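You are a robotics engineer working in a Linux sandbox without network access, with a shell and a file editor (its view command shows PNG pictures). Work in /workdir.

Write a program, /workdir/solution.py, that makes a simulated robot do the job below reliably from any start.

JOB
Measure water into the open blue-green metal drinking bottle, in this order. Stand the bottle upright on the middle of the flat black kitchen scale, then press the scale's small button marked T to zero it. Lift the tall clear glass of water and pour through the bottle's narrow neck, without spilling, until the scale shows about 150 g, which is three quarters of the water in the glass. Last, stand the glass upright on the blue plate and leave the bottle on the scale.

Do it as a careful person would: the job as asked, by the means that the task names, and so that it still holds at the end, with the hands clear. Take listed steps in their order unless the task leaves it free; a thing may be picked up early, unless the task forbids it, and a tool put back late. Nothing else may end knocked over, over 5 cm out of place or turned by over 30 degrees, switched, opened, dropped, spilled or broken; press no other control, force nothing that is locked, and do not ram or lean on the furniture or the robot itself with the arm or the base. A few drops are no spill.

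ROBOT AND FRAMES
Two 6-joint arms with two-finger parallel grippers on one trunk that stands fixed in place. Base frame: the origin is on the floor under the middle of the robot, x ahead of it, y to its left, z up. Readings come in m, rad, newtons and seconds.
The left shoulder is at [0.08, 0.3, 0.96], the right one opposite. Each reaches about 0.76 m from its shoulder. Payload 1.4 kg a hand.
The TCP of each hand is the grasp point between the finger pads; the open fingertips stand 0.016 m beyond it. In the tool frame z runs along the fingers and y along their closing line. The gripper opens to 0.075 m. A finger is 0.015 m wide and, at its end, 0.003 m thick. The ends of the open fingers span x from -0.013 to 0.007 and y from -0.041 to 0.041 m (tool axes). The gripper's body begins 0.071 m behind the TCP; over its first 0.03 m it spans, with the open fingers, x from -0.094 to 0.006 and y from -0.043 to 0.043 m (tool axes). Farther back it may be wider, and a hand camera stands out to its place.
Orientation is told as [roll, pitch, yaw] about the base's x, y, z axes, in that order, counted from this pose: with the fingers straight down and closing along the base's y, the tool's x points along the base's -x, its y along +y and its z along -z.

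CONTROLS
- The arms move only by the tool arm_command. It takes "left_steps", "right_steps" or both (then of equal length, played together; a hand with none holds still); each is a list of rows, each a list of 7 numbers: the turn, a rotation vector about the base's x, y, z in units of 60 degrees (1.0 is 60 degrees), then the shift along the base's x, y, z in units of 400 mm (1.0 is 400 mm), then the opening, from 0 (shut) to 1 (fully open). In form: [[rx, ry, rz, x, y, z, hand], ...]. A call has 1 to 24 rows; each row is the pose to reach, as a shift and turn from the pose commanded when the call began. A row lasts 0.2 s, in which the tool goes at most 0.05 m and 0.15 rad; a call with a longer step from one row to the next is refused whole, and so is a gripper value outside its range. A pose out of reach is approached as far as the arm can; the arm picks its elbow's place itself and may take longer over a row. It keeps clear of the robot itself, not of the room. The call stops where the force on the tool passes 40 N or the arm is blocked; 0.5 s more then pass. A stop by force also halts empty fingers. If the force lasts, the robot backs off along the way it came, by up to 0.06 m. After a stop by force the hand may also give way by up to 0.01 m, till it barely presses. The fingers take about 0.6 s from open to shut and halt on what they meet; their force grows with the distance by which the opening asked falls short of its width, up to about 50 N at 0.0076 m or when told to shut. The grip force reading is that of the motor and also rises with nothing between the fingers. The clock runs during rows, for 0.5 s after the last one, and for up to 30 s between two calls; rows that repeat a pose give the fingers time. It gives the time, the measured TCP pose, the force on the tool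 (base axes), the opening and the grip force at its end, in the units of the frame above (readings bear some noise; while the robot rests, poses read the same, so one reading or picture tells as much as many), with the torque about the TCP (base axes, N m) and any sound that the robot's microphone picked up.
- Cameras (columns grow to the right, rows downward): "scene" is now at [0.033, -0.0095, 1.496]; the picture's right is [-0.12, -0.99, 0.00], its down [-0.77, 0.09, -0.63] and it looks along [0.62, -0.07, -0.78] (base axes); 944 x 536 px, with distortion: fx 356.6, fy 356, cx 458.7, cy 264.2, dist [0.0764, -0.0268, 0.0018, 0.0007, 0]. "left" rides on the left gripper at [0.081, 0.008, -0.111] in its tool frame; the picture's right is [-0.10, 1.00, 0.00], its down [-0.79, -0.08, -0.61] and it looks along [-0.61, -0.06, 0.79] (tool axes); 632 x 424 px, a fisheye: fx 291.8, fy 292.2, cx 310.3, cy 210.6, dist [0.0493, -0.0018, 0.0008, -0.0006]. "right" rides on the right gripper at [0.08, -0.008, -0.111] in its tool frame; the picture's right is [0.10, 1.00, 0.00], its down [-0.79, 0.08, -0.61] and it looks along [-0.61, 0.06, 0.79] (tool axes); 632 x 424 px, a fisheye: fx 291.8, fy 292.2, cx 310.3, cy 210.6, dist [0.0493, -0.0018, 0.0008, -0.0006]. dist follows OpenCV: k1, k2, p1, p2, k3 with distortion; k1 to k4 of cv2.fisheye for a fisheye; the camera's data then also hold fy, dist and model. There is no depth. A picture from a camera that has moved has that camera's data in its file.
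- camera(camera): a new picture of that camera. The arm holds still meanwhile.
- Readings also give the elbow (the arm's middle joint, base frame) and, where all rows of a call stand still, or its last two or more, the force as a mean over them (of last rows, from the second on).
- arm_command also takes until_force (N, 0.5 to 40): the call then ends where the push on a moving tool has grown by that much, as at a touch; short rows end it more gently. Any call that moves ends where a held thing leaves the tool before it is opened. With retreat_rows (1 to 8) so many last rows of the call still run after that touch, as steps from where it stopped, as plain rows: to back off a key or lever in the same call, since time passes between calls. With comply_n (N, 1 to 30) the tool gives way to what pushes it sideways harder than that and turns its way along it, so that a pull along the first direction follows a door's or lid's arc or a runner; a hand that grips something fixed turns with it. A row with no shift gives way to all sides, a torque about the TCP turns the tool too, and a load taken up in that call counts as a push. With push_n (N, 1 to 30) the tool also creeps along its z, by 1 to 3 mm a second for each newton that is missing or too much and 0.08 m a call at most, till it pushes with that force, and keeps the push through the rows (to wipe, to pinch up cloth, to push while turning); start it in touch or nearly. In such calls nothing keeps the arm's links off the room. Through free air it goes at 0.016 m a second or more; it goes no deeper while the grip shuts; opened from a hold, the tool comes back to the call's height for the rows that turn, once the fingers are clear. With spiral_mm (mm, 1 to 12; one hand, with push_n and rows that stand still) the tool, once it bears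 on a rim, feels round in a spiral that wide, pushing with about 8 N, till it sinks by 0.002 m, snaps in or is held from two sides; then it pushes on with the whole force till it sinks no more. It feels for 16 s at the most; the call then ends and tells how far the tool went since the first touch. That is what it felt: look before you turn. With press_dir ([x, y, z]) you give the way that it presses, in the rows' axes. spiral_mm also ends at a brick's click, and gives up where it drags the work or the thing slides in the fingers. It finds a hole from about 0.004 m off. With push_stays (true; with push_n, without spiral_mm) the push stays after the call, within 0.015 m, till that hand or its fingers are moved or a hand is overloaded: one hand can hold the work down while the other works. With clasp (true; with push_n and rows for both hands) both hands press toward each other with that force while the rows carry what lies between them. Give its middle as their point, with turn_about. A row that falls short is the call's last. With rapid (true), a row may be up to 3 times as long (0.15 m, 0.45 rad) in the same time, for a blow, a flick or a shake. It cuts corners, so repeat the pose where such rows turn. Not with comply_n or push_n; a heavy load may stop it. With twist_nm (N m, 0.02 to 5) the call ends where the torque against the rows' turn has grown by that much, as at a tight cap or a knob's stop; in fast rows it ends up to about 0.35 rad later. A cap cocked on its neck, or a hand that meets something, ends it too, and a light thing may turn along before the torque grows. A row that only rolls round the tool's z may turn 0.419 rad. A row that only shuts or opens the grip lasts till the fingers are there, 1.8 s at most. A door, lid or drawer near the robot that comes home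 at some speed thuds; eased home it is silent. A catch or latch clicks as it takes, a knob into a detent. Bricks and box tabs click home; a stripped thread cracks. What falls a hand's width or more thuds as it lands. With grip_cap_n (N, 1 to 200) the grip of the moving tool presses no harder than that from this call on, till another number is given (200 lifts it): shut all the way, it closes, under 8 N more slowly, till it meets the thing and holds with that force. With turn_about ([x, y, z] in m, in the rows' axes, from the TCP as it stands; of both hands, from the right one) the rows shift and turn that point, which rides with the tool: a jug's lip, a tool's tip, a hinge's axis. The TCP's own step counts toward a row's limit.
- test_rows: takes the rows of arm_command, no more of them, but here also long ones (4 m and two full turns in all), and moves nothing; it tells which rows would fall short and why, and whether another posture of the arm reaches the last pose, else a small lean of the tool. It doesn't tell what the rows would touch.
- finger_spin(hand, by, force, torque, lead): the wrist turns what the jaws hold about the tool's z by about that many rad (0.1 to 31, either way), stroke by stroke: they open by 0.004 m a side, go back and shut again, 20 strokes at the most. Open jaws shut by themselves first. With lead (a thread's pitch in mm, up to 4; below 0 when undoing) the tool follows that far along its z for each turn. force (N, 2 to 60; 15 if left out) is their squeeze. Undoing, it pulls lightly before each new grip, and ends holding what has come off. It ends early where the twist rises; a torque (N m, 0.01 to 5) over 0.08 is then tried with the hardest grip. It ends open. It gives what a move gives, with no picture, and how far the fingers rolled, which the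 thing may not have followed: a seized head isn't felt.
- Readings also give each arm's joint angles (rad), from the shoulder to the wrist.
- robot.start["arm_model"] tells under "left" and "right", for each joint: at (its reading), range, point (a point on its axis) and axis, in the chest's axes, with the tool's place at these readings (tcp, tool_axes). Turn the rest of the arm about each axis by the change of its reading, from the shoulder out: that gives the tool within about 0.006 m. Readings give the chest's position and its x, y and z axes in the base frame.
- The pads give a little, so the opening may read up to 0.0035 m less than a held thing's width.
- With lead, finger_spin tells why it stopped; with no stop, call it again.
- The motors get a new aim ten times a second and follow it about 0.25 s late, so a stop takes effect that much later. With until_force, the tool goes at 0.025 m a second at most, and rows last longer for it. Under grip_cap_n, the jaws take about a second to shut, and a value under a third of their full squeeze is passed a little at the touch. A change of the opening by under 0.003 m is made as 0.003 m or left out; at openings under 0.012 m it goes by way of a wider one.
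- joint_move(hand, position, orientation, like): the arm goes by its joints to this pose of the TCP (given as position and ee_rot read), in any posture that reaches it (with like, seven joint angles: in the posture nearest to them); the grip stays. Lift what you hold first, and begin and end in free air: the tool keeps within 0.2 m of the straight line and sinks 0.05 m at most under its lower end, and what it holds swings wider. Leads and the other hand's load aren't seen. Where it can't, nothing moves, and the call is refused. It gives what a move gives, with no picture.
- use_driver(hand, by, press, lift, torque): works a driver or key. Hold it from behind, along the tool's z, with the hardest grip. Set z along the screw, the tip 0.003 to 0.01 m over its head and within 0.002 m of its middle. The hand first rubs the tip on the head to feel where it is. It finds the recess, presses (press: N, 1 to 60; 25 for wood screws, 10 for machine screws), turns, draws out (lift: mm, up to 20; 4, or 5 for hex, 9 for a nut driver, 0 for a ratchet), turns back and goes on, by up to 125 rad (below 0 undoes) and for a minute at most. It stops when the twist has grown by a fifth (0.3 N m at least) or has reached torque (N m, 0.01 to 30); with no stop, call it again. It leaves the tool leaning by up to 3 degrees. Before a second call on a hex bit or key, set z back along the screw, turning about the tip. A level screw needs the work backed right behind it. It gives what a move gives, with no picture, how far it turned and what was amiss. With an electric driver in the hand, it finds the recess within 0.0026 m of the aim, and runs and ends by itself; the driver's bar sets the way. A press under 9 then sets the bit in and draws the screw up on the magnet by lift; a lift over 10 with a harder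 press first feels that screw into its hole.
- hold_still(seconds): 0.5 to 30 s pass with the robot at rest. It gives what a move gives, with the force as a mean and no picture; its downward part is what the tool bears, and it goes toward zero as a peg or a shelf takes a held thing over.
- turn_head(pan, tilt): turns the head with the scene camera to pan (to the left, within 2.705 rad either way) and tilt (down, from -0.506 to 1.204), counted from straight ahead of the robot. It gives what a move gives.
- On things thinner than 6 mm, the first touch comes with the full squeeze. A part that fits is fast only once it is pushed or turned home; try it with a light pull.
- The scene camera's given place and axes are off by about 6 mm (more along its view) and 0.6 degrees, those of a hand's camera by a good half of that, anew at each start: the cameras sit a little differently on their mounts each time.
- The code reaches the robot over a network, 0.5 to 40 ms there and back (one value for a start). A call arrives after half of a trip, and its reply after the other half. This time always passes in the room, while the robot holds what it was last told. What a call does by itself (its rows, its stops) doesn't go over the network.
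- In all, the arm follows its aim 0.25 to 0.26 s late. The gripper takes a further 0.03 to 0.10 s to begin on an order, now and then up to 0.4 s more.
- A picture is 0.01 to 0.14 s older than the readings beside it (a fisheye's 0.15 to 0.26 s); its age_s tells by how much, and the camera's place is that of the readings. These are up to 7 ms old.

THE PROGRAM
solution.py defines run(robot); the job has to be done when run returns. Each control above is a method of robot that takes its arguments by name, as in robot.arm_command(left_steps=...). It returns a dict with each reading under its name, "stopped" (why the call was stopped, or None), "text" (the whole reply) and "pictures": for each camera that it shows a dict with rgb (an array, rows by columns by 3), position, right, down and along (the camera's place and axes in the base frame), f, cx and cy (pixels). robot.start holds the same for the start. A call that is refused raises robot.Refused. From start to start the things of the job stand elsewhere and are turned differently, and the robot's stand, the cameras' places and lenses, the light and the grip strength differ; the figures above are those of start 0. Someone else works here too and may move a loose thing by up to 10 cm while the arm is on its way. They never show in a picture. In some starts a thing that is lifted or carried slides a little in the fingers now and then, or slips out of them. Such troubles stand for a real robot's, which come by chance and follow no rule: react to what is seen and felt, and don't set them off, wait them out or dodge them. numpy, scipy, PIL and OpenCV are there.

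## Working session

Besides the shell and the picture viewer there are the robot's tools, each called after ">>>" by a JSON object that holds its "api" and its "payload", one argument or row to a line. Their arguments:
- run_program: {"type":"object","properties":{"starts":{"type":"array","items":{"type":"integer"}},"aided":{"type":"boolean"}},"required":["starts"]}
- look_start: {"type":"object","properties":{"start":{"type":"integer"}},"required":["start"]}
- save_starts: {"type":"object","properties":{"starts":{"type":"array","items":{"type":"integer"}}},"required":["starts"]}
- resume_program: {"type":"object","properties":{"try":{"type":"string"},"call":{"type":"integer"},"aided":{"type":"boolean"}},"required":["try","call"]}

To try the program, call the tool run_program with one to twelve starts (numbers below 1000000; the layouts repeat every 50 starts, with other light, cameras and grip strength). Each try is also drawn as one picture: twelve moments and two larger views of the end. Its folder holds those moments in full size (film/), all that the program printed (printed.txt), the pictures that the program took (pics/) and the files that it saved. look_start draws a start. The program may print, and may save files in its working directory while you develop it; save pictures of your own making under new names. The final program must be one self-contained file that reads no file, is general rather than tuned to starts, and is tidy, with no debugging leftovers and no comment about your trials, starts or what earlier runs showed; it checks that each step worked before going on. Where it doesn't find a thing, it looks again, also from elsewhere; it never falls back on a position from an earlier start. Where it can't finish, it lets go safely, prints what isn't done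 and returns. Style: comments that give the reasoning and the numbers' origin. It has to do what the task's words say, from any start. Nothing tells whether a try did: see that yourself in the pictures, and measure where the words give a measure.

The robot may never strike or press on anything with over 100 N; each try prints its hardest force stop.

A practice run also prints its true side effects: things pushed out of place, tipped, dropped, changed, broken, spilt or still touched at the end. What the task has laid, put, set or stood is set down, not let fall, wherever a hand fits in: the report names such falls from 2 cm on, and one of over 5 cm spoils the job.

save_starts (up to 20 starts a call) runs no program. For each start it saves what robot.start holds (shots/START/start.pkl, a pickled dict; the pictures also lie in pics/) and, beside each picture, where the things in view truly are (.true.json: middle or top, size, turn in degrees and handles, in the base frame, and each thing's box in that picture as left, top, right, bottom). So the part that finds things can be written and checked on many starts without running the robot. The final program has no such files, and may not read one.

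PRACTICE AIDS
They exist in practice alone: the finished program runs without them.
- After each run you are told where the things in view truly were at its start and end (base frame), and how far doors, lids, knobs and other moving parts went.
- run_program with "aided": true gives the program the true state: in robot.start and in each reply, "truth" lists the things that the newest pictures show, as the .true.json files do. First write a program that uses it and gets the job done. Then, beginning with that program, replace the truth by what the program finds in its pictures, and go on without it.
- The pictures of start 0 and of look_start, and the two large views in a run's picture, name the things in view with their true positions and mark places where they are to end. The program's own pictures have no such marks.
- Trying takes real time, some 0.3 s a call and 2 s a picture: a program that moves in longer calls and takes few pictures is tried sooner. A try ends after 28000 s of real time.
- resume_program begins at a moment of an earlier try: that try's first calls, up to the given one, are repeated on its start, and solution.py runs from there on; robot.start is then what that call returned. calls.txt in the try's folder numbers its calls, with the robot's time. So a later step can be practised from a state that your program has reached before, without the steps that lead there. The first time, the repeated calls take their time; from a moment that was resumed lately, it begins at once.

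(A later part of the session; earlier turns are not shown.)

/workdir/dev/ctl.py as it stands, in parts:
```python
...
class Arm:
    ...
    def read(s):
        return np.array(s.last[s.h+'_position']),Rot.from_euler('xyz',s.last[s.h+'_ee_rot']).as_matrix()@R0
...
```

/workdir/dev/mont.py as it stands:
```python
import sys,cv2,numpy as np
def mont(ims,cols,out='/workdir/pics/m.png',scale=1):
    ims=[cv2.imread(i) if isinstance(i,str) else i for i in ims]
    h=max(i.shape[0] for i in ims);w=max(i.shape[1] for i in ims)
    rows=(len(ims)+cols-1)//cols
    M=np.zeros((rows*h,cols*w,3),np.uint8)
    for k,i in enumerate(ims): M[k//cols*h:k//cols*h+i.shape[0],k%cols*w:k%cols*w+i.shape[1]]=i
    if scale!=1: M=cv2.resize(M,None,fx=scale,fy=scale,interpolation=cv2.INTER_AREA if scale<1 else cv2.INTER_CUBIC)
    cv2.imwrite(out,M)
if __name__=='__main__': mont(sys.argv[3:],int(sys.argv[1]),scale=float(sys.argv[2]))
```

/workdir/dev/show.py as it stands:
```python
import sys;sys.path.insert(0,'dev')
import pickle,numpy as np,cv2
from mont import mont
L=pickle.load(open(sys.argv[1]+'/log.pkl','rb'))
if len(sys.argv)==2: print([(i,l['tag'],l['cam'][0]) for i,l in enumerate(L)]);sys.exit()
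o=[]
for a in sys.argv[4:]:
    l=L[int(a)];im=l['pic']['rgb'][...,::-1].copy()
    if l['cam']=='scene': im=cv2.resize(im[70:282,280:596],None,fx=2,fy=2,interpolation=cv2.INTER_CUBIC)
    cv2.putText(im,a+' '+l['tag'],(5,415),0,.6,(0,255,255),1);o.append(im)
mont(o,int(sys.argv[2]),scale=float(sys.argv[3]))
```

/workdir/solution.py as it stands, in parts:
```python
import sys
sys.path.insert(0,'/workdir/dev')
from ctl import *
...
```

```bash
cd /workdir; python3 dev/show.py runs/005_start0 3 0.8 23 25 27 28 29 2; python3 -c "
import pickle,numpy as np
st=pickle.load(open('shots/0/start.pkl','rb'));print(st.keys());print(st['arm_model']['right']);print(st['pictures']['left'].keys())"
```

```text
dict_keys(['stopped', 'text', 'clock', 'left_position', 'left_ee_rot', 'left_contact_force', 'left_moment', 'left_opening', 'left_grip_force', 'left_joint angles', 'left_elbow', 'right_position', 'right_ee_rot', 'right_contact_force', 'right_moment', 'right_opening', 'right_grip_force', 'right_joint angles', 'right_elbow', 'chest position', 'chest axes', 'head pan, tilt', 'pictures', 'arm_model'])
{'at': [-0.00506, 0.46496, 0.0, 1.627, 1.04231, 1.57464, -0.00454], 'range': [[-2.58309, 3.01942], [-1.53589, 2.05949], [0.0, 0.0], [0.03491, 3.05433], [-1.53589, 1.53589], [0.03491, 3.10669], [-2.05949, 2.05949]], 'point': [[0.06, -0.3, -0.0409], [0.08, -0.3001, 0.0], [0.08, -0.3001, 0.0], [0.1984, -0.3007, 0.236], [0.4407, -0.3019, 0.166], [0.4808, -0.3022, 0.0923], [0.4415, -0.3021, 0.0567]], 'axis': [[0.0, 0.0, 1.0], [0.0051, 1.0, 0.0], [0.0, 0.0, 0.0], [0.0051, 1.0, 0.0], [0.0051, 1.0, 0.0], [-1.0, 0.0051, -0.0073], [0.0073, -0.0039, -1.0]], 'slides': [False, False, False, False, False, False, False], 'tcp': [0.3985, -0.3026, -0.0746], 'tool_axes': [[-1.0, 0.0007, -0.0073], [0.0007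, 1.0, -0.0039], [0.0073, -0.0039, -1.0]]}
dict_keys(['position', 'right', 'down', 'along', 'f', 'cx', 'cy', 'fy', 'dist', 'model', 'age_s', 'rgb'])
```

View /workdir/pics/m.png

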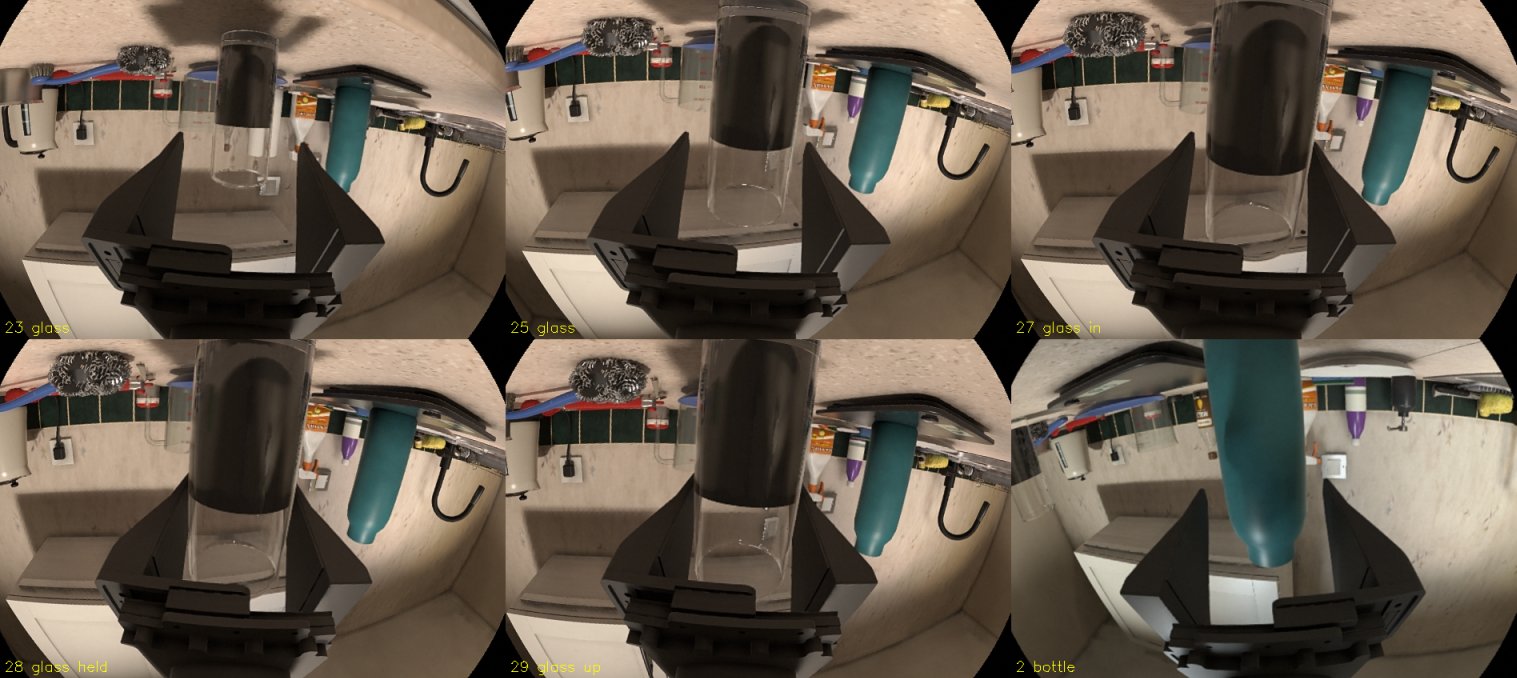

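```bash
mkdir -p /workdir/src && cd /workdir && cat > src/a_vision.py <<'EOF'
"""Weigh 150 g of water from a glass into a bottle.

The left hand stands the bottle on the scale, zeroes the scale and then watches the pour; the right
hand pours and stands the glass on the blue plate. The motors misread a hand's place by about a
centimetre, so every exact move is steered by fitting known outlines to the cameras' pictures.
Lengths are in m, angles in rad, and everything is in the base frame unless a comment says otherwise.
"""
import cv2
import numpy as np
from scipy.spatial.transform import Rotation

X, Y, UP = np.eye(3)
DEG = np.pi / 180
COUNTER = 0.91  # standard height of a kitchen worktop; touch gives the last millimetres


class Trouble(Exception):
    """A step did not work out."""


class Slipped(Trouble):
    """What a hand held has left it."""


# ---------------------------------------------------------------- geometry

def turn(vector):
    return cv2.Rodrigues(np.asarray(vector, float))[0]


def unturn(matrix):
    return Rotation.from_matrix(matrix).as_rotvec()


def size(vector):
    return float(np.linalg.norm(vector))


def unit(v):
    return v / (np.linalg.norm(v, axis=-1, keepdims=True) + 1e-12)


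def ramp(x, zero, one):
    return np.clip((x - zero) / (one - zero), 0, 1)


def heading(angle):
    return np.stack([np.cos(angle), np.sin(angle), np.zeros_like(angle)], -1)


def bearing(v):
    return np.arctan2(v[..., 1], v[..., 0])


def attitude(yaw, down, roll=0.0):
    """Tool axes for fingers that point along yaw and down; unrolled, the camera hangs below."""
    return turn(yaw * UP) @ turn(down * Y) @ turn(roll * X) @ turn(90 * DEG * Y)


class Pose:
    """A place and axes, and for things of uncertain size some shape numbers."""

    def __init__(self, p=(0, 0, 0), R=np.eye(3)):
        self.p, self.R, self.shape = np.array(p, float), np.array(R, float), np.zeros(0)

    def __mul__(self, other):
        return Pose(self.point(other.p), self.R @ other.R)

    def inverse(self):
        return Pose(-self.R.T @ self.p, self.R.T)

    def point(self, local):
        return np.asarray(local) @ self.R.T + self.p

    def shifted(self, by):
        return Pose(self.p + by, self.R)

    def become(self, other):
        self.p, self.R = other.p.copy(), other.R.copy()

    def nudge(self, d):
        self.p, self.R, self.shape = self.p + d[:3], turn(d[3:6]) @ self.R, self.shape + d[6:]

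    @property
    def tilt(self):
        return np.arccos(np.clip(self.R[2, 2], -1, 1))


# ---------------------------------------------------------------- pictures

def sample(image, uv):
    """The image's values at the pixels uv, which may have any shape."""
    flat = uv.astype(np.float32).reshape(-1, 2)
    grid = np.pad(flat, ((0, -len(flat) % 512), (0, 0))).reshape(-1, 512, 2)
    out = cv2.remap(image, grid, None, cv2.INTER_LINEAR, borderMode=cv2.BORDER_REPLICATE)
    return out.reshape((-1,) + image.shape[2:])[:len(flat)].reshape(uv.shape[:-1] + image.shape[2:])


def camera_pose(picture):
    u, _, vt = np.linalg.svd(np.array([picture['right'], picture['down'], picture['along']]).T)
    return Pose(picture['position'], u @ vt)


class View(Pose):
    """A picture. Its pose is that of the camera's carrier; mount leads from there to the lens."""

    def __init__(self, picture, carrier=None, mount=Pose()):
        carrier = carrier or camera_pose(picture)
        super().__init__(carrier.p, carrier.R)
        self.mount = mount
        self.focal = np.array([picture['f'], picture.get('fy', picture['f'])])
        self.centre = np.array([picture['cx'], picture['cy']])
        self.dist, self.fisheye = picture['dist'], picture['model'] == 'fisheye'
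        # Worktop and walls fill the brighter part of every picture: scaling them to one grey
        # takes out the light's strength and the camera's colour cast.
        rgb = picture['rgb'].astype(np.float32)
        grey = rgb.mean(2)
        low, high = np.percentile(grey, [65, 92])
        self.rgb = (rgb * 180 / np.median(rgb[(grey >= low) & (grey <= high)], 0)).astype(np.float32)
        r, g, b = np.moveaxis(cv2.GaussianBlur(self.rgb, (0, 0), 0.8), 2, 0)
        grey, total = (r + g + b) / 3, r + g + b + 40  # the 40 keeps dark grain from passing as colour
        self.maps = {'teal': ramp((np.minimum(g, b) - r) / total, 0.04, 0.10) * ramp(g / (b + 1), 0.66, 0.74),
                     'blue': ramp((b - g) / total, 0.06, 0.12) * ramp(b, 50, 80),
                     'dark': ramp(grey, 135, 55),
                     'light': ramp(grey, 70, 120)}
        self.usable = np.ones(grey.shape, np.float32)
        cv2.rectangle(self.usable, (0, 0), grey.shape[::-1], 0, 8)
        if self.fisheye:  # its corners are black
            v, u = np.indices(grey.shape)
            self.usable[np.hypot(u - self.centre[0], v - self.centre[1]) > 318] = 0

    @property
    def lens(self):
        return self * self.mount

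    def project(self, points):
        """Pixels of points, by OpenCV's two lens models."""
        x, y, z = np.moveaxis(self.lens.inverse().point(points), -1, 0)
        k = self.dist
        if self.fisheye:
            r = np.hypot(x, y) + 1e-12
            t = np.minimum(np.arctan2(r, z), 1.5)
            gain = t * np.polyval([k[3], k[2], k[1], k[0], 1], t * t) / r
            return np.stack([x * gain, y * gain], -1) * self.focal + self.centre
        x, y = x / np.maximum(z, 1e-3), y / np.maximum(z, 1e-3)
        r2 = np.minimum(x * x + y * y, 3)
        gain = np.polyval([k[4], k[1], k[0], 1], r2)
        return np.stack([x * gain + 2 * k[2] * x * y + k[3] * (r2 + 2 * x * x),
                         y * gain + 2 * k[3] * x * y + k[2] * (r2 + 2 * y * y)], -1) * self.focal + self.centre

    def trace(self, thing):
        """Each visible part of a thing's outline: number, colour, point numbers, points, pixels, normals."""
        eye = thing.inverse().point(self.lens.p)
        for part, (colour, (points, tangents, outward, shown)) in enumerate(thing.outline(eye)):
            points = thing.point(points)
            uv = self.project(points)
            along, out = (self.project(points + 1e-4 * d @ thing.R.T) - uv for d in (tangents, outward))
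            normals = unit(along[:, ::-1] * [1, -1])
            normals *= np.where((out * normals).sum(1) < 0, -1, 1)[:, None]
            keep = np.flatnonzero(shown & (sample(self.usable, uv) > 0.9))
            if len(keep):
                yield part, colour, keep, points[keep], uv[keep], normals[keep]

    def edges(self, colour, uv, normals, reach):
        """Offset and weight of the best edge within reach pixels along each normal."""
        line = uv[:, None] + normals[:, None] * np.arange(-reach - 3, reach + 4)[:, None]
        across = normals[:, None, ::-1] * [-1, 1]
        rgb = sum(sample(self.rgb, line + k * across) for k in (-1, 0, 1)) / 3
        if colour == 'line':  # a thin line that is darker than both its sides
            g = np.log(rgb.mean(-1) + 20)
            sharp = np.maximum(0, (g[:, :-4] + g[:, 4:]) / 2 - g[:, 2:-2])
            score = ramp(np.minimum(g[:, :-4], g[:, 4:]) - g[:, 2:-2], 0.02, 0.25)[:, 1:-1] + 0.1 * sharp[:, 1:-1]
        else:  # a sharp step with the colour inside and not outside
            sharp = np.linalg.norm(rgb[:, 3:-1] - rgb[:, 1:-3], axis=-1)
            m = sample(self.maps[colour], line)
            step = 0.75 * (m[:, :-6] + m[:, 1:-5] - m[:, 5:-1] - m[:, 6:])
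            score = np.clip(step, 0, 1) * 1.3 * sharp[:, 1:-1] / (sharp[:, 1:-1] + 25)
        score = score * ((sharp[:, 1:-1] >= sharp[:, :-2]) & (sharp[:, 1:-1] >= sharp[:, 2:]))
        steps = np.arange(-reach, reach + 1)
        row, best = np.arange(len(uv)), np.argmax(score * (1 - 0.4 * (steps / reach) ** 2), 1)
        a, b, c = (sharp[row, best + k] for k in range(3))
        offset = steps[best] + np.clip(0.5 * (c - a) / np.maximum(2 * b - a - c, 1e-6), -0.5, 0.5)
        weight = np.minimum(score[row, best], 1) * (sample(self.usable, uv + normals * offset[:, None]) > 0.9)
        return offset, np.where(weight > 0.15, weight, 0)

    def contrast(self, colour, inside, outside):
        """How well pairs of pixels straddle a border of this colour, from 0 to 1."""
        step = sample(self.maps[colour], inside) - sample(self.maps[colour], outside)
        return np.maximum(step, 0) * sample(self.usable, inside) * sample(self.usable, outside)

    def aim(self, things, span):
        """Turn the view about its lens, by up to span pixels, till the outlines meet most borders."""
        shifts = grid(span, span, 2)[:, :2]
        score = np.zeros(len(shifts))
        for thing in things:
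            for _, colour, _, _, uv, normals in self.trace(thing):
                if colour in self.maps:
                    at = uv + shifts[:, None]
                    score += self.contrast(colour, at - 4 * normals, at + 4 * normals).sum(1)
        du, dv = shifts[np.argmax(score * (1 - 0.15 * (shifts ** 2).sum(1) / span ** 2))] / self.focal
        self.become(self.lens * Pose(R=turn([dv, -du, 0])) * self.mount.inverse())

    def search(self, thing, spots, count):
        """The count best poses for an upright thing among the spots, no two of them close together."""
        eye = self.lens.p
        middle = Pose(spots.mean(0))
        parts = [(colour, p[shown][::2], unit(out[shown][::2]))
                 for colour, (p, _, out, shown) in thing.outline(middle.inverse().point(eye)) if colour in self.maps]
        best, best_yaw = np.zeros(len(spots)), np.zeros(len(spots))
        for yaw in thing.yaws or [bearing(spots - eye) - bearing(middle.p - eye)]:
            ahead = np.broadcast_to(heading(yaw), spots.shape)[:, None]
            left = np.cross(UP, ahead)
            score = 0
            for colour, points, outward in parts:
                pair = [self.project(spots[:, None] + q[:, :1] * ahead + q[:, 1:2] * left + q[:, 2:] * UP)
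                        for q in (points - 0.007 * outward, points + 0.007 * outward)]
                score = score + self.contrast(colour, *pair).mean(1)
            best, best_yaw = np.maximum(score, best), np.where(score > best, yaw, best_yaw)
        for _ in range(count):
            k = np.argmax(best)
            yield Pose(spots[k], turn(best_yaw[k] * UP))
            best[np.linalg.norm(spots - spots[k], axis=1) < 0.025] = -1


def grid(half_x, half_y, step):
    x, y = np.meshgrid(*(np.arange(-half, half + step / 2, step) for half in (half_x, half_y)))
    return np.stack([x.ravel(), y.ravel(), np.zeros(x.size)], -1)


def fit(pairs, slack, reaches=(10, 7, 5, 4, 3, 2, 2)):
    """Move views and things till the outlines of the (view, thing) pairs lie on the pictures' edges.

    slack gives, for each that may move, how unsure its place, turn and shape are. This is a robust
    Gauss-Newton fit that looks for edges within fewer and fewer pixels. It returns for each pair the
    share of the outline that was found.
    """
    sigma = np.concatenate(list(slack.values()))
    first = dict(zip(slack, np.cumsum([0] + [len(s) for s in slack.values()])))
    moved = np.zeros(len(sigma))
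    for reach in reaches:
        rows = []
        for number, (view, thing) in enumerate(pairs):
            for part, colour, keep, points, uv, normals in view.trace(thing):
                slope = np.stack([((view.project(points + 1e-5 * e) - uv) * normals).sum(1) / 1e-5
                                  for e in (X, Y, UP)], 1)
                jacobian = np.zeros((len(points), len(sigma)))
                for body, sign in ((view, -1), (thing, 1)):
                    if body in slack:
                        jacobian[:, first[body]:first[body] + 6] = sign * np.c_[slope, np.cross(points - body.p, slope)]
                for k in range(len(slack.get(thing, ())) - 6):
                    thing.shape[k] += 1e-6
                    changed = thing.outline(thing.inverse().point(view.lens.p))[part][1][0][keep]
                    thing.shape[k] -= 1e-6
                    jacobian[:, first[thing] + 6 + k] = ((thing.point(changed) - points) * slope).sum(1) / 1e-6
                rows.append((jacobian * sigma, *view.edges(colour, uv, normals, reach), np.full(len(uv), number)))
        if not rows:
            return [0.0] * len(pairs)
        jacobian, offset, weight, owner = map(np.concatenate, zip(*rows))
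        step = np.zeros(len(sigma))
        for width in (1, 0.5, 0.3, 0.2):  # edges that the rest disagrees with count less and less
            w = weight / (1 + ((offset - jacobian @ step) / max(0.6, width * reach)) ** 2) ** 2
            step = np.linalg.solve(jacobian.T @ (jacobian * w[:, None]) + np.eye(len(sigma)),
                                   jacobian.T @ (w * offset) - moved)
        moved += step
        for body, s in slack.items():
            body.nudge(np.pad((step * sigma)[first[body]:first[body] + len(s)], (0, 6 + len(body.shape) - len(s))))
    found = (weight > 0) & (np.abs(offset - jacobian @ step) < 1.2)
    return [found[owner == number].sum() / max(20, (owner == number).sum()) for number in range(len(pairs))]


EOF
cat > src/b_things.py <<'EOF'
# ---------------------------------------------------------------- the things' outlines
# An outline is a list of (colour, [points, tangents, outward directions, shown]) in the thing's own
# frame, for an eye in that frame. The sizes were measured on the things themselves.

def joined(pieces):
    return [np.concatenate(column) for column in zip(*pieces)]


def stroke(a, b, outward, count, shown=True):
    share = (np.arange(count)[:, None] + 0.5) / count
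    return a + (b - a) * share, np.tile(unit(b - a), (count, 1)), np.tile(outward, (count, 1)), np.full(count, shown)


def polygon(corners, step):
    """The border of a level polygon whose corners run anticlockwise."""
    corners = np.array(corners)
    return joined(stroke(a, b, np.cross(unit(b - a), UP), max(1, round(size(b - a) / step)))
                  for a, b in zip(corners, np.roll(corners, -1, 0)))


def circle(radius, height, count):
    out = heading((np.arange(count) + 0.5) * 2 * np.pi / count)
    return radius * out + height * UP, np.cross(UP, out), out, np.ones(count, bool)


def lathe(profile, eye, counts):
    """The silhouette of a turned shape; profile runs (radius, height) from the foot's middle to the top's."""
    profile = np.array(profile)
    run = np.diff(profile, axis=0)
    normal = unit(run[:, ::-1] * [1, -1])
    pieces = []
    for k, count in enumerate(counts, 1):  # where the line of sight grazes each cone
        (radius, height), (nr, nh) = profile[k], normal[k]
        cosine = (nr * radius - nh * (eye[2] - height)) / (nr * np.hypot(*eye[:2]) + 1e-12)
        for side in (-1, 1):
            plane = np.array([heading(bearing(eye) + side * np.arccos(np.clip(cosine, -1, 1))), UP])
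            pieces.append(stroke(profile[k] @ plane, profile[k + 1] @ plane, normal[k] @ plane, count, abs(cosine) < 1))
    for k in range(1, len(run)):  # where a convex rim has one face toward the eye and one away
        points, tangents, out, _ = circle(*profile[k], 48)
        faces = [nr * out + nh * UP for nr, nh in normal[k - 1:k + 1]]
        seen = [((eye - points) * face).sum(1) > 0 for face in faces]
        convex = run[k - 1, 0] * run[k, 1] > run[k - 1, 1] * run[k, 0]
        pieces.append((points, tangents, faces[0] + faces[1], (seen[0] != seen[1]) & convex))
    return joined(pieces)


class Thing(Pose):
    """Something on the worktop; its origin is the middle of its foot."""
    yaws = ()  # turns worth trying in a search; none for round things
    slack = [0.01, 0.01, 0, 0, 0, 0]  # how far a fit may move it while it stands


class Bottle(Thing):
    name, radius, height, least = 'bottle', 0.0337, 0.195, 0.45
    grip_height = 0.11  # on the straight body, above the centre of mass

    def outline(self, eye):
        profile = [(0, 0), (0.030, 0), (0.032, 0.0025), (0.0337, 0.008), (0.0336, 0.149), (0.031, 0.1633),
                   (0.0269, 0.1715), (0.0228, 0.1776), (0.0223, self.height), (0, self.height)]
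        return [('teal', lathe(profile, eye, (1, 1, 24, 2, 2, 1, 3)))]


class Glass(Thing):
    """Clear glass hardly shows. The water in it looks dark, and from above the rim is a thin line."""
    name, radius, height, least = 'glass', 0.031, 0.15, 0.45
    grip_height = 0.097  # just high enough for the camera under the hand to clear the worktop
    floor, bore = 0.014, 0.029
    slack = Thing.slack + [0.01]

    def __init__(self):
        super().__init__()
        self.shape = np.array([0.09])  # the water's level; this one is 200 ml

    def outline(self, eye):
        level = self.shape[0]
        parts = [('dark', lathe([(0, self.floor), (0.0285, self.floor), (0.0292, level), (0, level)], eye, (20,)))]
        if eye[2] > 0.3:
            parts.append(('line', circle(self.radius, self.height, 48)))
        return parts


class Plate(Thing):
    name, radius, height, least = 'blue plate', 0.0997, 0.0185, 0.45

    def outline(self, eye):
        return [('blue', circle(self.radius, self.height, 48))]


class Scale(Thing):
    """Its x runs from the display to the far end."""
    name, radius, height, least = 'scale', 0.11, 0.018, 0.45
    yaws = tuple(np.arange(-40, 41, 8) * DEG)
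    slack = [0.01, 0.01, 0, 0, 0, 0.1]
    pan = np.array([0.018, 0, 0.018])
    button = np.array([-0.086, -0.055, 0.021])
    display = np.array([-0.086, 0, 0.0185])

    def outline(self, eye):
        signs = np.array([(1, 1, 0), (-1, 1, 0), (-1, -1, 0), (1, -1, 0)])
        corners = [sign * [0.089, 0.0647, 0] + 0.02 * heading((k + share) * np.pi / 2) + self.height * UP
                   for k, sign in enumerate(signs) for share in np.linspace(0, 1, 5)]
        body = polygon(corners, 0.008)
        body[0][((eye - body[0]) * body[2]).sum(1) > 0, 2] = 0.012  # on the near side the deck's lower edge shows
        return [('dark', body), ('light', polygon(self.display + signs * [0.0125, 0.0304, 0], 0.004))]


class Fingers(Pose):
    """The fingers' dark outline in the tool frame."""

    def __init__(self, opening):
        super().__init__()
        self.opening = opening

    def outline(self, eye):
        # Up the inner edge, over the tip and down the outer edge; y counts from the pad.
        edge = np.array([(-0.0405, 0, -0.035), (-0.0109, 0, 0.0094), (-0.0001, 0, 0.017), (0.0035, 0.0014, 0.017),
                         (0.0066, 0.0021, 0.0111), (0.0073, 0.0059, -0.014), (0.0079, 0.016, -0.0393)])
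        pieces = []
        for side in (-1, 1):
            q = (edge + self.opening / 2 * Y) * [1, side, 1]
            outward = [-side * Y] * 2 + [X + UP] + [side * Y] * 3
            pieces += map(stroke, q[:-1], q[1:], outward, (10, 4, 1, 3, 5, 10))
        return [('dark', joined(pieces))]


def locate(view, thing, spots, allowed=lambda p: True):
    """Put a thing at the best place among the spots. Gives the share of its outline that shows there."""
    trials = []
    for pose in view.search(thing, spots, 5):
        trial = type(thing)()
        trial.become(pose)
        trial.shape = thing.shape.copy()
        share = fit([(view, trial)], {trial: trial.slack}, (7, 5, 4, 3, 2, 2))[0]
        trials.append((share * allowed(trial.p), trial))
    share, best = max(trials, key=lambda trial: trial[0])
    if share >= thing.least:
        thing.become(best)
        thing.shape = best.shape
    return share


EOF
cat > dev/lib.py <<'EOF'
import glob,pickle,json,sys,time
for f in sorted(glob.glob('/workdir/src/[a-y]_*.py')): exec(compile(open(f).read(),f,'exec'))
sys.path.insert(0,'/workdir/dev')
from mont import mont
np.set_printoptions(precision=3,suppress=True,linewidth=200)
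def draw(view,things,scale=2,crop=None,text=''):
    im=cv2.resize((np.clip(view.rgb/255,0,1)**.8*255).astype(np.uint8)[...,::-1],None,fx=scale,fy=scale,interpolation=cv2.INTER_CUBIC);A=[]
    for th in things:
        for _,kind,_,_,uv,m in view.trace(th):
            off,w=view.edges(kind,uv,m,2);A.append(uv)
            for p,o,x in zip(uv,off,w):
                cv2.circle(im,tuple((((p+.5)*scale-.5)*4).round().astype(int)),4,(0,255,0) if x>0 and abs(o)<1.2 else(0,0,255),-1,cv2.LINE_AA,2)
    if crop:
        A=np.concatenate(A) if A else np.zeros((1,2));c=((A.min(0)+A.max(0))/2*scale).astype(int);w,h=crop
        x=int(np.clip(c[0]-w//2,0,im.shape[1]-w));y=int(np.clip(c[1]-h//2,0,im.shape[0]-h));im=im[y:y+h,x:x+w].copy()
    cv2.putText(im,text,(5,im.shape[0]-8),0,.6,(0,255,255),1)
    return im
EOF
cat > dev/t_survey.py <<'EOF'
import sys;sys.path.insert(0,'dev')
from lib import *
import lib
spots=grid(.32,.55,.008)+[.6,0,COUNTER]
for s in range(40):
    st=pickle.load(open(f'shots/{s}/start.pkl','rb'));v=View(st['pictures']['scene'])
    T=json.load(open(f'shots/{s}/pics/000_scene.true.json'))['things'];o=f'{s:2d}';t0=time.time()
    for cls,n in((Scale,'kitchen scale'),(Bottle,'drinking bottle'),(Glass,'tall glass'),(Plate,'side plate')):
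        th=cls();sh=locate(v,th,spots if cls is not Scale else grid(.25,.35,.012)+[.6,0,COUNTER]);c=[np.array(t['centre'][:2]) for t in T if t['name']==n]
        e=min([th.p[:2]-x for x in c],key=size)*1000 if c else np.array([999,999])
        o+=f' | {sh:.2f} {e[0]:4.0f} {e[1]:4.0f}'+(f' L{th.shape[0]*1000:.0f}' if cls is Glass else '')
    print(o,f'{time.time()-t0:.1f}s')
EOF
python3 dev/t_survey.py
```

```text
 0 | 0.94  -12    4 | 0.99  -14    2 | 0.68  -14    8 L91 | 0.94  -15    9 1.0s
 1 | 0.97    3    4 | 0.73    1    1 | 0.31 -555  313 L90 | 0.98    5    3 0.8s
 2 | 0.93   -4  -11 | 0.86   -4  -10 | 0.33 -435  269 L90 | 0.98   -0  -14 0.9s
 3 | 0.69   12    7 | 0.79   16   10 | 0.29 -516  240 L90 | 0.65   21    2 0.9s
 4 | 0.88    6    7 | 0.85   10    7 | 0.34 -411  287 L90 | 0.96    4    7 0.9s
 5 | 0.78    2    3 | 0.62   -0   -1 | 0.60   -5    8 L93 | 0.98   -5   10 0.9s
 6 | 0.96   -7   -8 | 0.85   -8  -10 | 0.36 -370  244 L90 | 1.00   -8   -8 0.9s
 7 | 0.99   12    9 | 0.99   14   10 | 0.74   11    6 L91 | 0.81   18    8 0.9s
 8 | 0.98   -3   -7 | 0.92    0   -4 | 0.32 -420  259 L90 | 0.92   -1  -12 0.9s
 9 | 0.97    2    9 | 0.90   -4    3 | 0.35 -490  252 L90 | 0.96    4    9 0.9s
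10 | 0.90    4    9 | 0.80    8   13 | 0.30 -395  254 L90 | 0.79    8    5 0.9s
11 | 0.60   20   -3 | 0.66   23   12 | 0.30 -387  282 L90 | 0.46   40   -6 1.0s
12 | 0.87    6    0 | 0.78   11    4 | 0.34 -397  281 L90 | 0.98    9   -2 1.0s
13 | 0.99    7   -4 | 0.77    6   -5 | 0.29 -525  215 L90 | 0.90    9   -5 1.0s
14 | 0.96   -4    4 | 0.84   -1    3 | 0.30 -489  169 L90 | 1.00   -7    4 0.9s
15 | 0.82   -8    4 | 0.90   -9    4 | 0.31 -494  278 L90 | 0.94   -7    4 0.9s
16 | 0.89    6    8 | 0.79    5    8 | 0.32 -518  243 L90 | 0.90   11    6 0.9s
17 | 0.75  -11    2 | 0.62  -15   -4 | 0.57  -15    4 L91 | 0.83  -16    7 0.9s
18 | 0.91    4   -5 | 0.66   11    2 | 0.29 -497  299 L90 | 0.96    5   -9 0.9s
19 | 0.93    0   -8 | 0.90    0   -8 | 0.70   -0   -8 L92 | 0.81    3   -9 0.9s
20 | 1.00   -0   -1 | 0.93    2    1 | 0.60   -3   -2 L91 | 0.94    1   -4 0.9s
21 | 1.00   -8   -2 | 0.80   -4    1 | 0.71   -6   -5 L91 | 0.88   -5   -4 0.9s
22 | 0.87   -1    7 | 0.84   -3    6 | 0.35 -536  371 L90 | 0.98    6    6 0.8s
23 | 0.92   -6    4 | 0.78   -4    3 | 0.23 -443  296 L90 | 1.00   -7    3 0.8s
24 | 0.91   -1    3 | 0.84   -1    6 | 0.65   -1    3 L92 | 0.79    6   -1 0.9s
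25 | 0.99   10   -8 | 0.95   12   -6 | 0.74    7   -8 L91 | 0.94   11  -11 0.9s
26 | 0.87  -10   19 | 0.90  -12   14 | 0.62  -10   19 L90 | 0.81  -15   25 0.9s
27 | 0.90    0    1 | 0.85   -1   -2 | 0.27 -392  243 L90 | 0.98    0    0 0.9s
28 | 1.00   -1    4 | 0.94   -2    1 | 0.50   -0    4 L92 | 1.00   -1    5 0.9s
29 | 0.89   -2   -8 | 0.92   -3   -6 | 0.35 -389  187 L90 | 0.98    3  -10 0.9s
30 | 1.00  999  999 | 0.89    9    0 | 0.65   15    2 L92 | 0.90   19    1 0.9s
31 | 0.88   16  -13 | 0.73   21   -7 | 0.69   14  -15 L91 | 0.77   20  -15 1.0s
32 | 0.93   -2   11 | 0.81   -5    6 | 0.30 -558  227 L90 | 0.96   -1   13 1.0s
33 | 0.83   -4    2 | 0.87   -6   -2 | 0.46   -4    6 L92 | 0.92   -7    4 0.9s
34 | 0.99    3    1 | 0.90   -0   -1 | 0.30 -463  287 L90 | 0.96    5   -0 0.9s
35 | 1.00    2    6 | 0.80    4    9 | 0.65    1    5 L91 | 0.98    4    4 1.0s
36 | 0.66    1    5 | 0.85    6   15 | 0.28 -492  262 L90 | 0.71    8    1 1.0s
37 | 0.99    5    5 | 0.98    8    6 | 0.79    3    3 L91 | 1.00    7    3 0.9s
38 | 0.84   13   -1 | 0.85   14    0 | 0.26 -440  211 L90 | 0.96   15   -4 0.9s
39 | 0.83    4   -0 | 0.87    7    1 | 0.59    0   -0 L92 | 0.96    4   -4 0.9s
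```

```bash
cd /workdir; cat > /tmp/a.py <<'EOF'
import sys;sys.path.insert(0,'dev')
from lib import *
o=[]
for s in (1,2,3,4,6,8,9,11,13,14,16,36,33,28,5,0):
    st=pickle.load(open(f'shots/{s}/start.pkl','rb'));v=View(st['pictures']['scene'])
    T=json.load(open(f'shots/{s}/pics/000_scene.true.json'))['things']
    g=Glass();g.p=np.r_[[t for t in T if t['name']=='tall glass'][0]['centre'][:2],.91]
    sh=fit([(v,g)],{g:g.slack})
    o.append(draw(v,[g],2,(380,260),f'{s} {sh[0]:.2f}'))
mont(o,4)
EOF
python3 /tmp/a.py
```

```text
(no output)
```

View /workdir/pics/m.png

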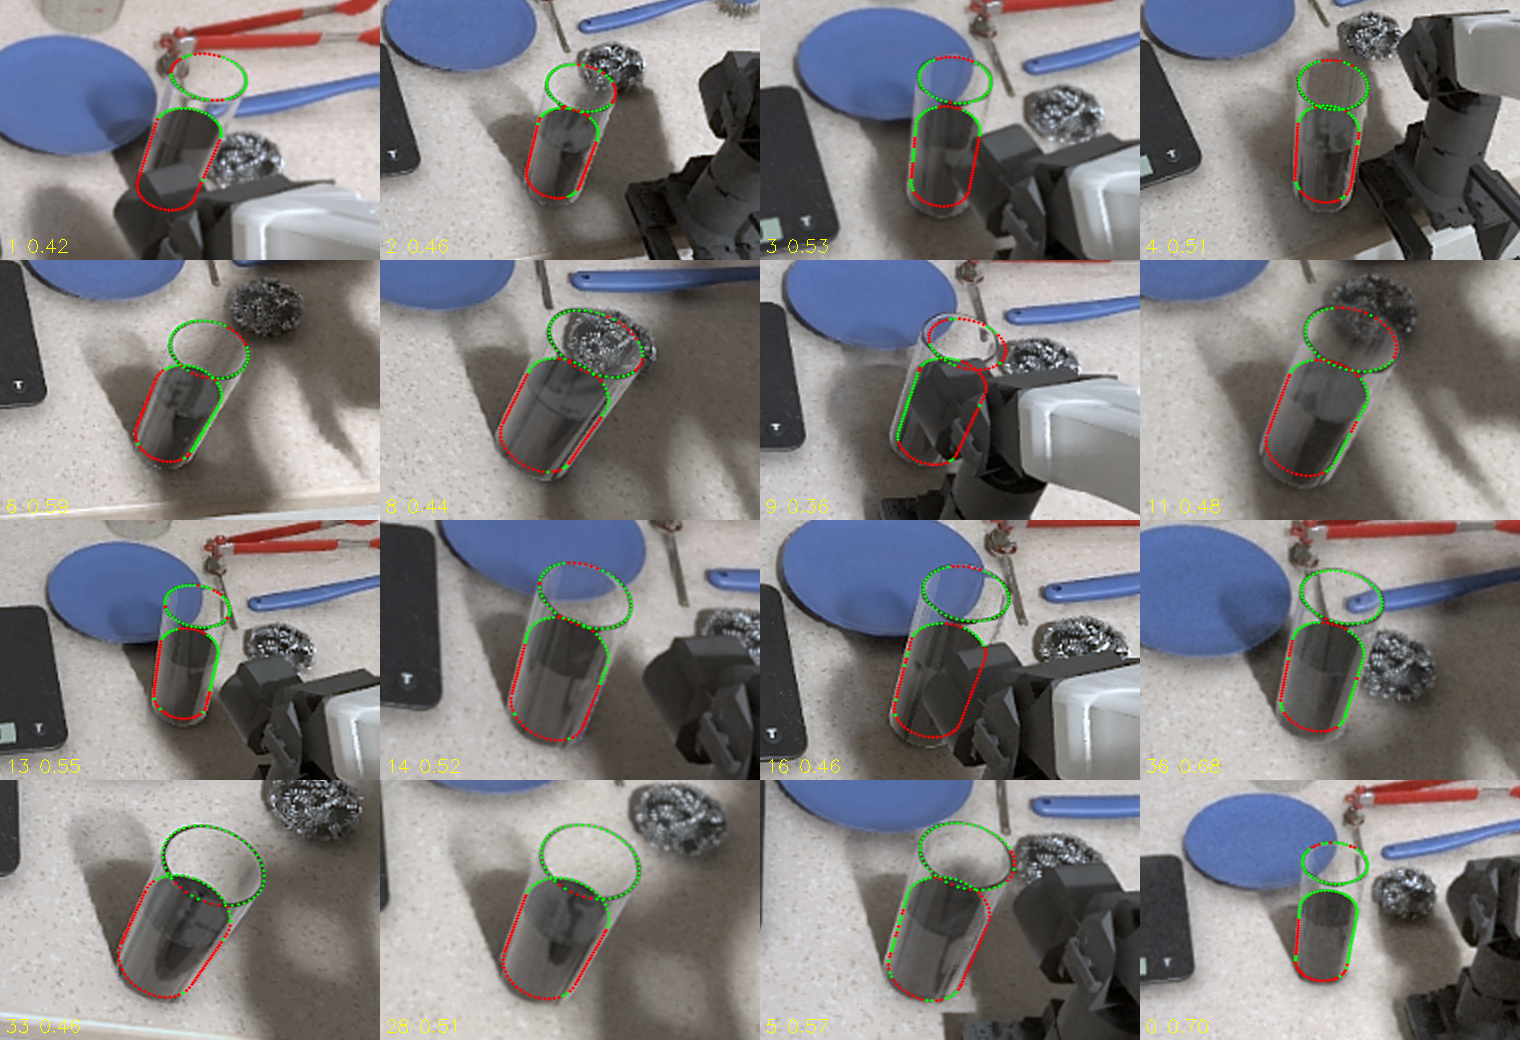

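```bash
cd /workdir && python3 - <<'EOF'
import re
a=open('src/a_vision.py').read()
i=a.index("    def search(self");j=a.index("def grid(")
a=a[:i]+'''    def hide(self, points):
        """Leave out what lies behind the convex body with these corners."""
        hull = cv2.convexHull(np.round(self.project(points)).astype(np.int32))
        cv2.fillConvexPoly(self.usable, hull, 0)


'''+a[j:]
open('src/a_vision.py','w').write(a)
b=open('src/b_things.py').read()
b=b.replace('''    slack = [0.01, 0.01, 0, 0, 0, 0]  # how far a fit may move it while it stands

''','''    slack = [0.01, 0.01, 0, 0, 0, 0]  # how far a fit may move it while it stands

    def scan(self, view, middle, half):
        """Spots round the middle, and at each the best yaw and how well the outline meets borders."""
        spots, eye = middle + grid(*half, 0.01), view.lens.p
        parts = [(colour, points[shown][::2], unit(outward[shown][::2]))
                 for colour, (points, _, outward, shown) in self.outline(eye - middle)]
        best, best_yaw = np.zeros(len(spots)), np.zeros(len(spots))
        # A round thing's silhouette turns with the line of sight.
        for yaw in self.yaws or [bearing(spots - eye) - bearing(middle - eye)]:
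            ahead = np.broadcast_to(heading(yaw), spots.shape)[:, None]
            left = np.cross(UP, ahead)
            score = 0
            for colour, points, outward in parts:
                pair = [view.project(spots[:, None] + q[:, :1] * ahead + q[:, 1:2] * left + q[:, 2:] * UP)
                        for q in (points - 0.008 * outward, points + 0.008 * outward)]
                score = score + view.contrast(colour, *pair).mean(1)
            best, best_yaw = np.maximum(score, best), np.where(score > best, yaw, best_yaw)
        return spots, best_yaw, best

    def locate(self, view, middle, half):
        """Go to the best place within half (along x and y) of the middle. Tells whether it shows there."""
        spots, yaws, score = self.scan(view, middle, half)
        trials = []
        for _ in range(5):
            k = np.argmax(score)
            score[np.linalg.norm(spots - spots[k], axis=1) < 0.025] = -1
            trial = type(self)(spots[k], turn(yaws[k] * UP))
            trial.shape = self.shape.copy()
            trials.append((fit([(view, trial)], {trial: trial.slack}, (7, 5, 4, 3, 2, 2))[0], trial))
        share, best = max(trials, key=lambda trial: trial[0])
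        self.dbg = sorted(round(float(t[0]), 2) for t in trials if size(t[1].p - best.p) > .02 or t[1] is best)[::-1][:2]  #DBG
        if share >= self.least:
            self.become(best)
            self.shape = best.shape
        return share >= self.least

''')
i=b.index("    def __init__(self):\n        super().__init__()\n        self.shape = np.array([0.09])");j=b.index("class Plate")
b=b[:i]+'''    def __init__(self, *pose):
        super().__init__(*pose)
        self.shape = np.array([0.09])  # the water's level; this one is 200 ml

    def outline(self, eye):
        level = self.shape[0]
        if eye[2] < 0.3:
            return [('dark', lathe([(0, self.floor), (0.0285, self.floor), (0.0292, level), (0, level)], eye, (20,)))]
        # From above, the water's sides merge with its shadow; the far edge of its surface stays clear.
        points, tangents, out, _ = circle(0.0292, level, 40)
        return [('dark', (points, tangents, out, out @ unit(eye * [1, 1, 0]) < 0.1)),
                ('line', circle(self.radius, self.height, 48))]

    def scan(self, view, middle, half):
        """Seen in the plane of its rim, the glass is a thin dark circle, with dark water under it."""
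        step = 0.002
        spots = middle + grid(*half, step)
        plane = sample(view.rgb.mean(2), view.project(spots + self.height * UP))
        plane = np.log(plane + 20).reshape(-1, round(2 * half[0] / step) + 1)
        score = 0
        for x, y, _ in circle(1 / step, 0, 32)[0]:
            inner, on, outer = (cv2.warpAffine(plane, np.array([[1, 0, -r * x], [0, 1, -r * y]]), plane.shape[::-1],
                                               borderMode=cv2.BORDER_REPLICATE)
                                for r in self.radius + np.array([-0.004, 0, 0.004]))
            score = score + ramp(np.minimum(inner, outer) - on, 0, 0.08)
        water = sum(sample(view.maps['dark'], view.project(spots + self.shape[0] * share * UP)) for share in (0.4, 0.9))
        return spots, np.zeros(len(spots)), score.ravel() * np.minimum(water, 1)


'''+b[j:]
b=b[:b.index("def locate(view")]
open('src/b_things.py','w').write(b)
EOF
cat > dev/t_survey.py <<'EOF'
import sys;sys.path.insert(0,'dev')
from lib import *
for s in range(40):
    st=pickle.load(open(f'shots/{s}/start.pkl','rb'));v=View(st['pictures']['scene'])
    T=json.load(open(f'shots/{s}/pics/000_scene.true.json'))['things'];o=f'{s:2d}';t0=time.time();TH=[]
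    for cls,n in((Scale,'kitchen scale'),(Bottle,'drinking bottle'),(Glass,'tall glass'),(Plate,'side plate')):
        th=cls();ok=th.locate(v,np.array([.6,0,COUNTER]),(.32,.55));c=[np.array(t['centre'][:2]) for t in T if t['name']==n]
        if ok: TH.append((th,c))
        if cls is Glass or not ok: o+=f' {th.dbg}'
    sh=fit([(v,t) for t,_ in TH],{v:[.006]*3+[.01]*3,**{t:[.05,.05]+t.slack[2:] for t,_ in TH}},(4,3,2,2))
    for (th,c),x in zip(TH,sh):
        e=min([th.p[:2]-x for x in c],key=size)*1000 if c else np.array([999,999])
        o+=f' | {x:.2f} {e[0]:3.0f} {e[1]:3.0f}'+(f' L{th.shape[0]*1000:.0f}' if len(th.shape) else '')
    print(o,f'{time.time()-t0:.1f}s')
EOF
python3 dev/t_survey.py
```

```text
 0 [0.91, 0.32] | 1.00  -3   7 | 1.00  -4   6 | 0.88  -4   6 L91 | 0.96   1   6 1.5s
 1 [0.77, 0.31] | 0.87   4   3 | 0.77   3   2 | 0.77   3   3 L91 | 0.94   7   2 1.4s
 2 [0.71, 0.46] | 0.95  -5  -9 | 0.85  -6 -10 | 0.71  -6  -9 L91 | 0.96  -3 -10 1.5s
 3 [0.78, 0.36] | 0.93   2   6 | 0.82   1   5 | 0.77   2   5 L91 | 0.85   5   5 1.6s
 4 [0.84, 0.36] | 0.87   9   2 | 0.85   8   2 | 0.81   8   2 L91 | 0.96  11   1 1.4s
 5 [0.86, 0.43] | 1.00  10   2 | 0.76  11   2 | 0.87   7   3 L91 | 0.96  11   1 1.4s
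 6 [0.76, 0.45] | 0.94   1  -7 | 0.90   0  -7 | 0.80  -0  -6 L92 | 0.96   2  -9 1.4s
 7 [0.91, 0.36] | 0.99   6   5 | 0.94   6   4 | 0.91   6   4 L91 | 0.81  10   4 1.4s
 8 [0.74, 0.44] | 0.99  -8  -5 | 0.88  -6  -6 | 0.70 -12  -3 L91 | 0.94  -8  -7 1.4s
 9 [0.57, 0.51] | 0.86   7   8 | 0.92   4   7 | 0.59   8   8 L97 | 0.92  11   9 1.4s
10 [0.9, 0.35] | 0.93  -4   8 | 0.81  -5   8 | 0.84  -5   8 L91 | 0.98  -1   8 1.4s
11 [0.64, 0.24] | 0.84   2   2 | 0.76   0   2 | 0.59   2   1 L91 | 0.96   5   1 1.4s
12 [0.74, 0.41] | 0.87   1  -3 | 0.87  -0  -4 | 0.74   0  -3 L92 | 0.98   4  -4 1.4s
13 [0.81, 0.5] | 0.99   7  -3 | 0.80   7  -3 | 0.80   4  -2 L91 | 0.83   9  -4 1.4s
14 [0.81, 0.46] | 0.99   3   2 | 0.85   5   3 | 0.78   1   3 L91 | 0.94   4   0 1.3s
15 [0.8, 0.61] | 0.82  -6   4 | 0.90  -7   3 | 0.81  -7   4 L92 | 0.94  -3   3 1.4s
16 [0.81, 0.51] | 0.87   2   7 | 0.77   2   7 | 0.80   1   7 L91 | 0.90   5   7 1.3s
17 [0.84, 0.36] | 0.97  -3  -2 | 0.82  -3  -2 | 0.84  -5  -1 L92 | 0.92  -1  -3 1.4s
18 [0.81, 0.33] | 0.90  -0  -6 | 0.74   1  -6 | 0.80  -2  -5 L91 | 0.98   1  -8 1.3s
19 [0.9, 0.49] | 0.93   1  -6 | 0.90   1  -7 | 0.90  -1  -6 L92 | 0.81   3  -7 1.4s
20 [0.88, 0.34] | 1.00  -2  -2 | 0.91  -1  -1 | 0.87  -4  -2 L92 | 0.94  -0  -4 1.3s
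21 [0.91, 0.39] | 1.00  -8  -2 | 0.90  -9  -2 | 0.91  -9  -2 L91 | 0.92  -6  -3 1.3s
22 [0.97, 0.43] | 0.82  -2   9 | 0.80  -4   7 | 0.96   1   9 L91 | 0.96   3  10 1.4s
23 [0.4, 0.32] | 0.90  -3   1 | 0.72  -3  -0 | 0.96  -1  -1 1.5s
24 [0.84, 0.41] | 0.91  -7   4 | 0.83  -8   3 | 0.90  -8   5 L92 | 0.92  -5   3 1.4s
25 [0.81, 0.35] | 0.99   8  -9 | 0.94   9  -7 | 0.81   5  -7 L91 | 0.92   9 -10 1.6s
26 [0.86, 0.37] | 1.00   1  15 | 0.96  -1  14 | 0.87   2  14 L91 | 0.90   6  17 1.5s
27 [0.8, 0.4] | 0.85   5   0 | 0.86   5   0 | 0.80   3   1 L91 | 0.96   6  -1 1.3s
28 [0.9, 0.44] | 1.00   4   3 | 0.93   4   3 | 0.91   4   3 L92 | 0.92   7   3 1.3s
29 [0.87, 0.38] | 0.88  -3  -3 | 0.92  -3  -3 | 0.88  -3  -3 L92 | 0.98  -0  -4 1.5s
30 [0.91, 0.39] | 1.00 999 999 | 0.92  12   5 | 0.90  14   6 L91 | 0.88  18   6 1.5s
31 [0.86, 0.39] | 0.98  10 -13 | 0.79  13 -12 | 0.87   7 -13 L91 | 0.67  11 -16 1.6s
32 [0.91, 0.25] | 0.83   5   9 | 0.81   2   7 | 0.88   6   8 L91 | 0.92  10  10 1.2s
33 [0.84, 0.49] | 0.99   5   1 | 0.88   5   0 | 0.86   3   2 L93 | 0.96   6  -0 1.3s
34 [0.32, 0.3] | 0.98   6   2 | 0.90   5   1 | 0.94  10  -0 1.4s
35 [0.83, 0.42] | 1.00  -2   5 | 0.80  -2   4 | 0.86  -3   5 L92 | 0.98   0   4 1.4s
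36 [0.9, 0.34] | 1.00  -7   4 | 0.88 -10   4 | 0.90  -6   4 L91 | 0.94  -4   5 1.4s
37 [0.87, 0.51] | 0.99   2   1 | 0.98   3   1 | 0.88   1   2 L91 | 1.00   5   1 1.5s
38 [0.87, 0.46] | 0.84   7  -2 | 0.85   8  -2 | 0.87   5  -1 L92 | 0.96   8  -4 1.3s
39 [0.89, 0.46] | 0.89  -1  -3 | 0.77   0  -3 | 0.91  -3  -1 L92 | 0.96  -1  -5 1.3s
```

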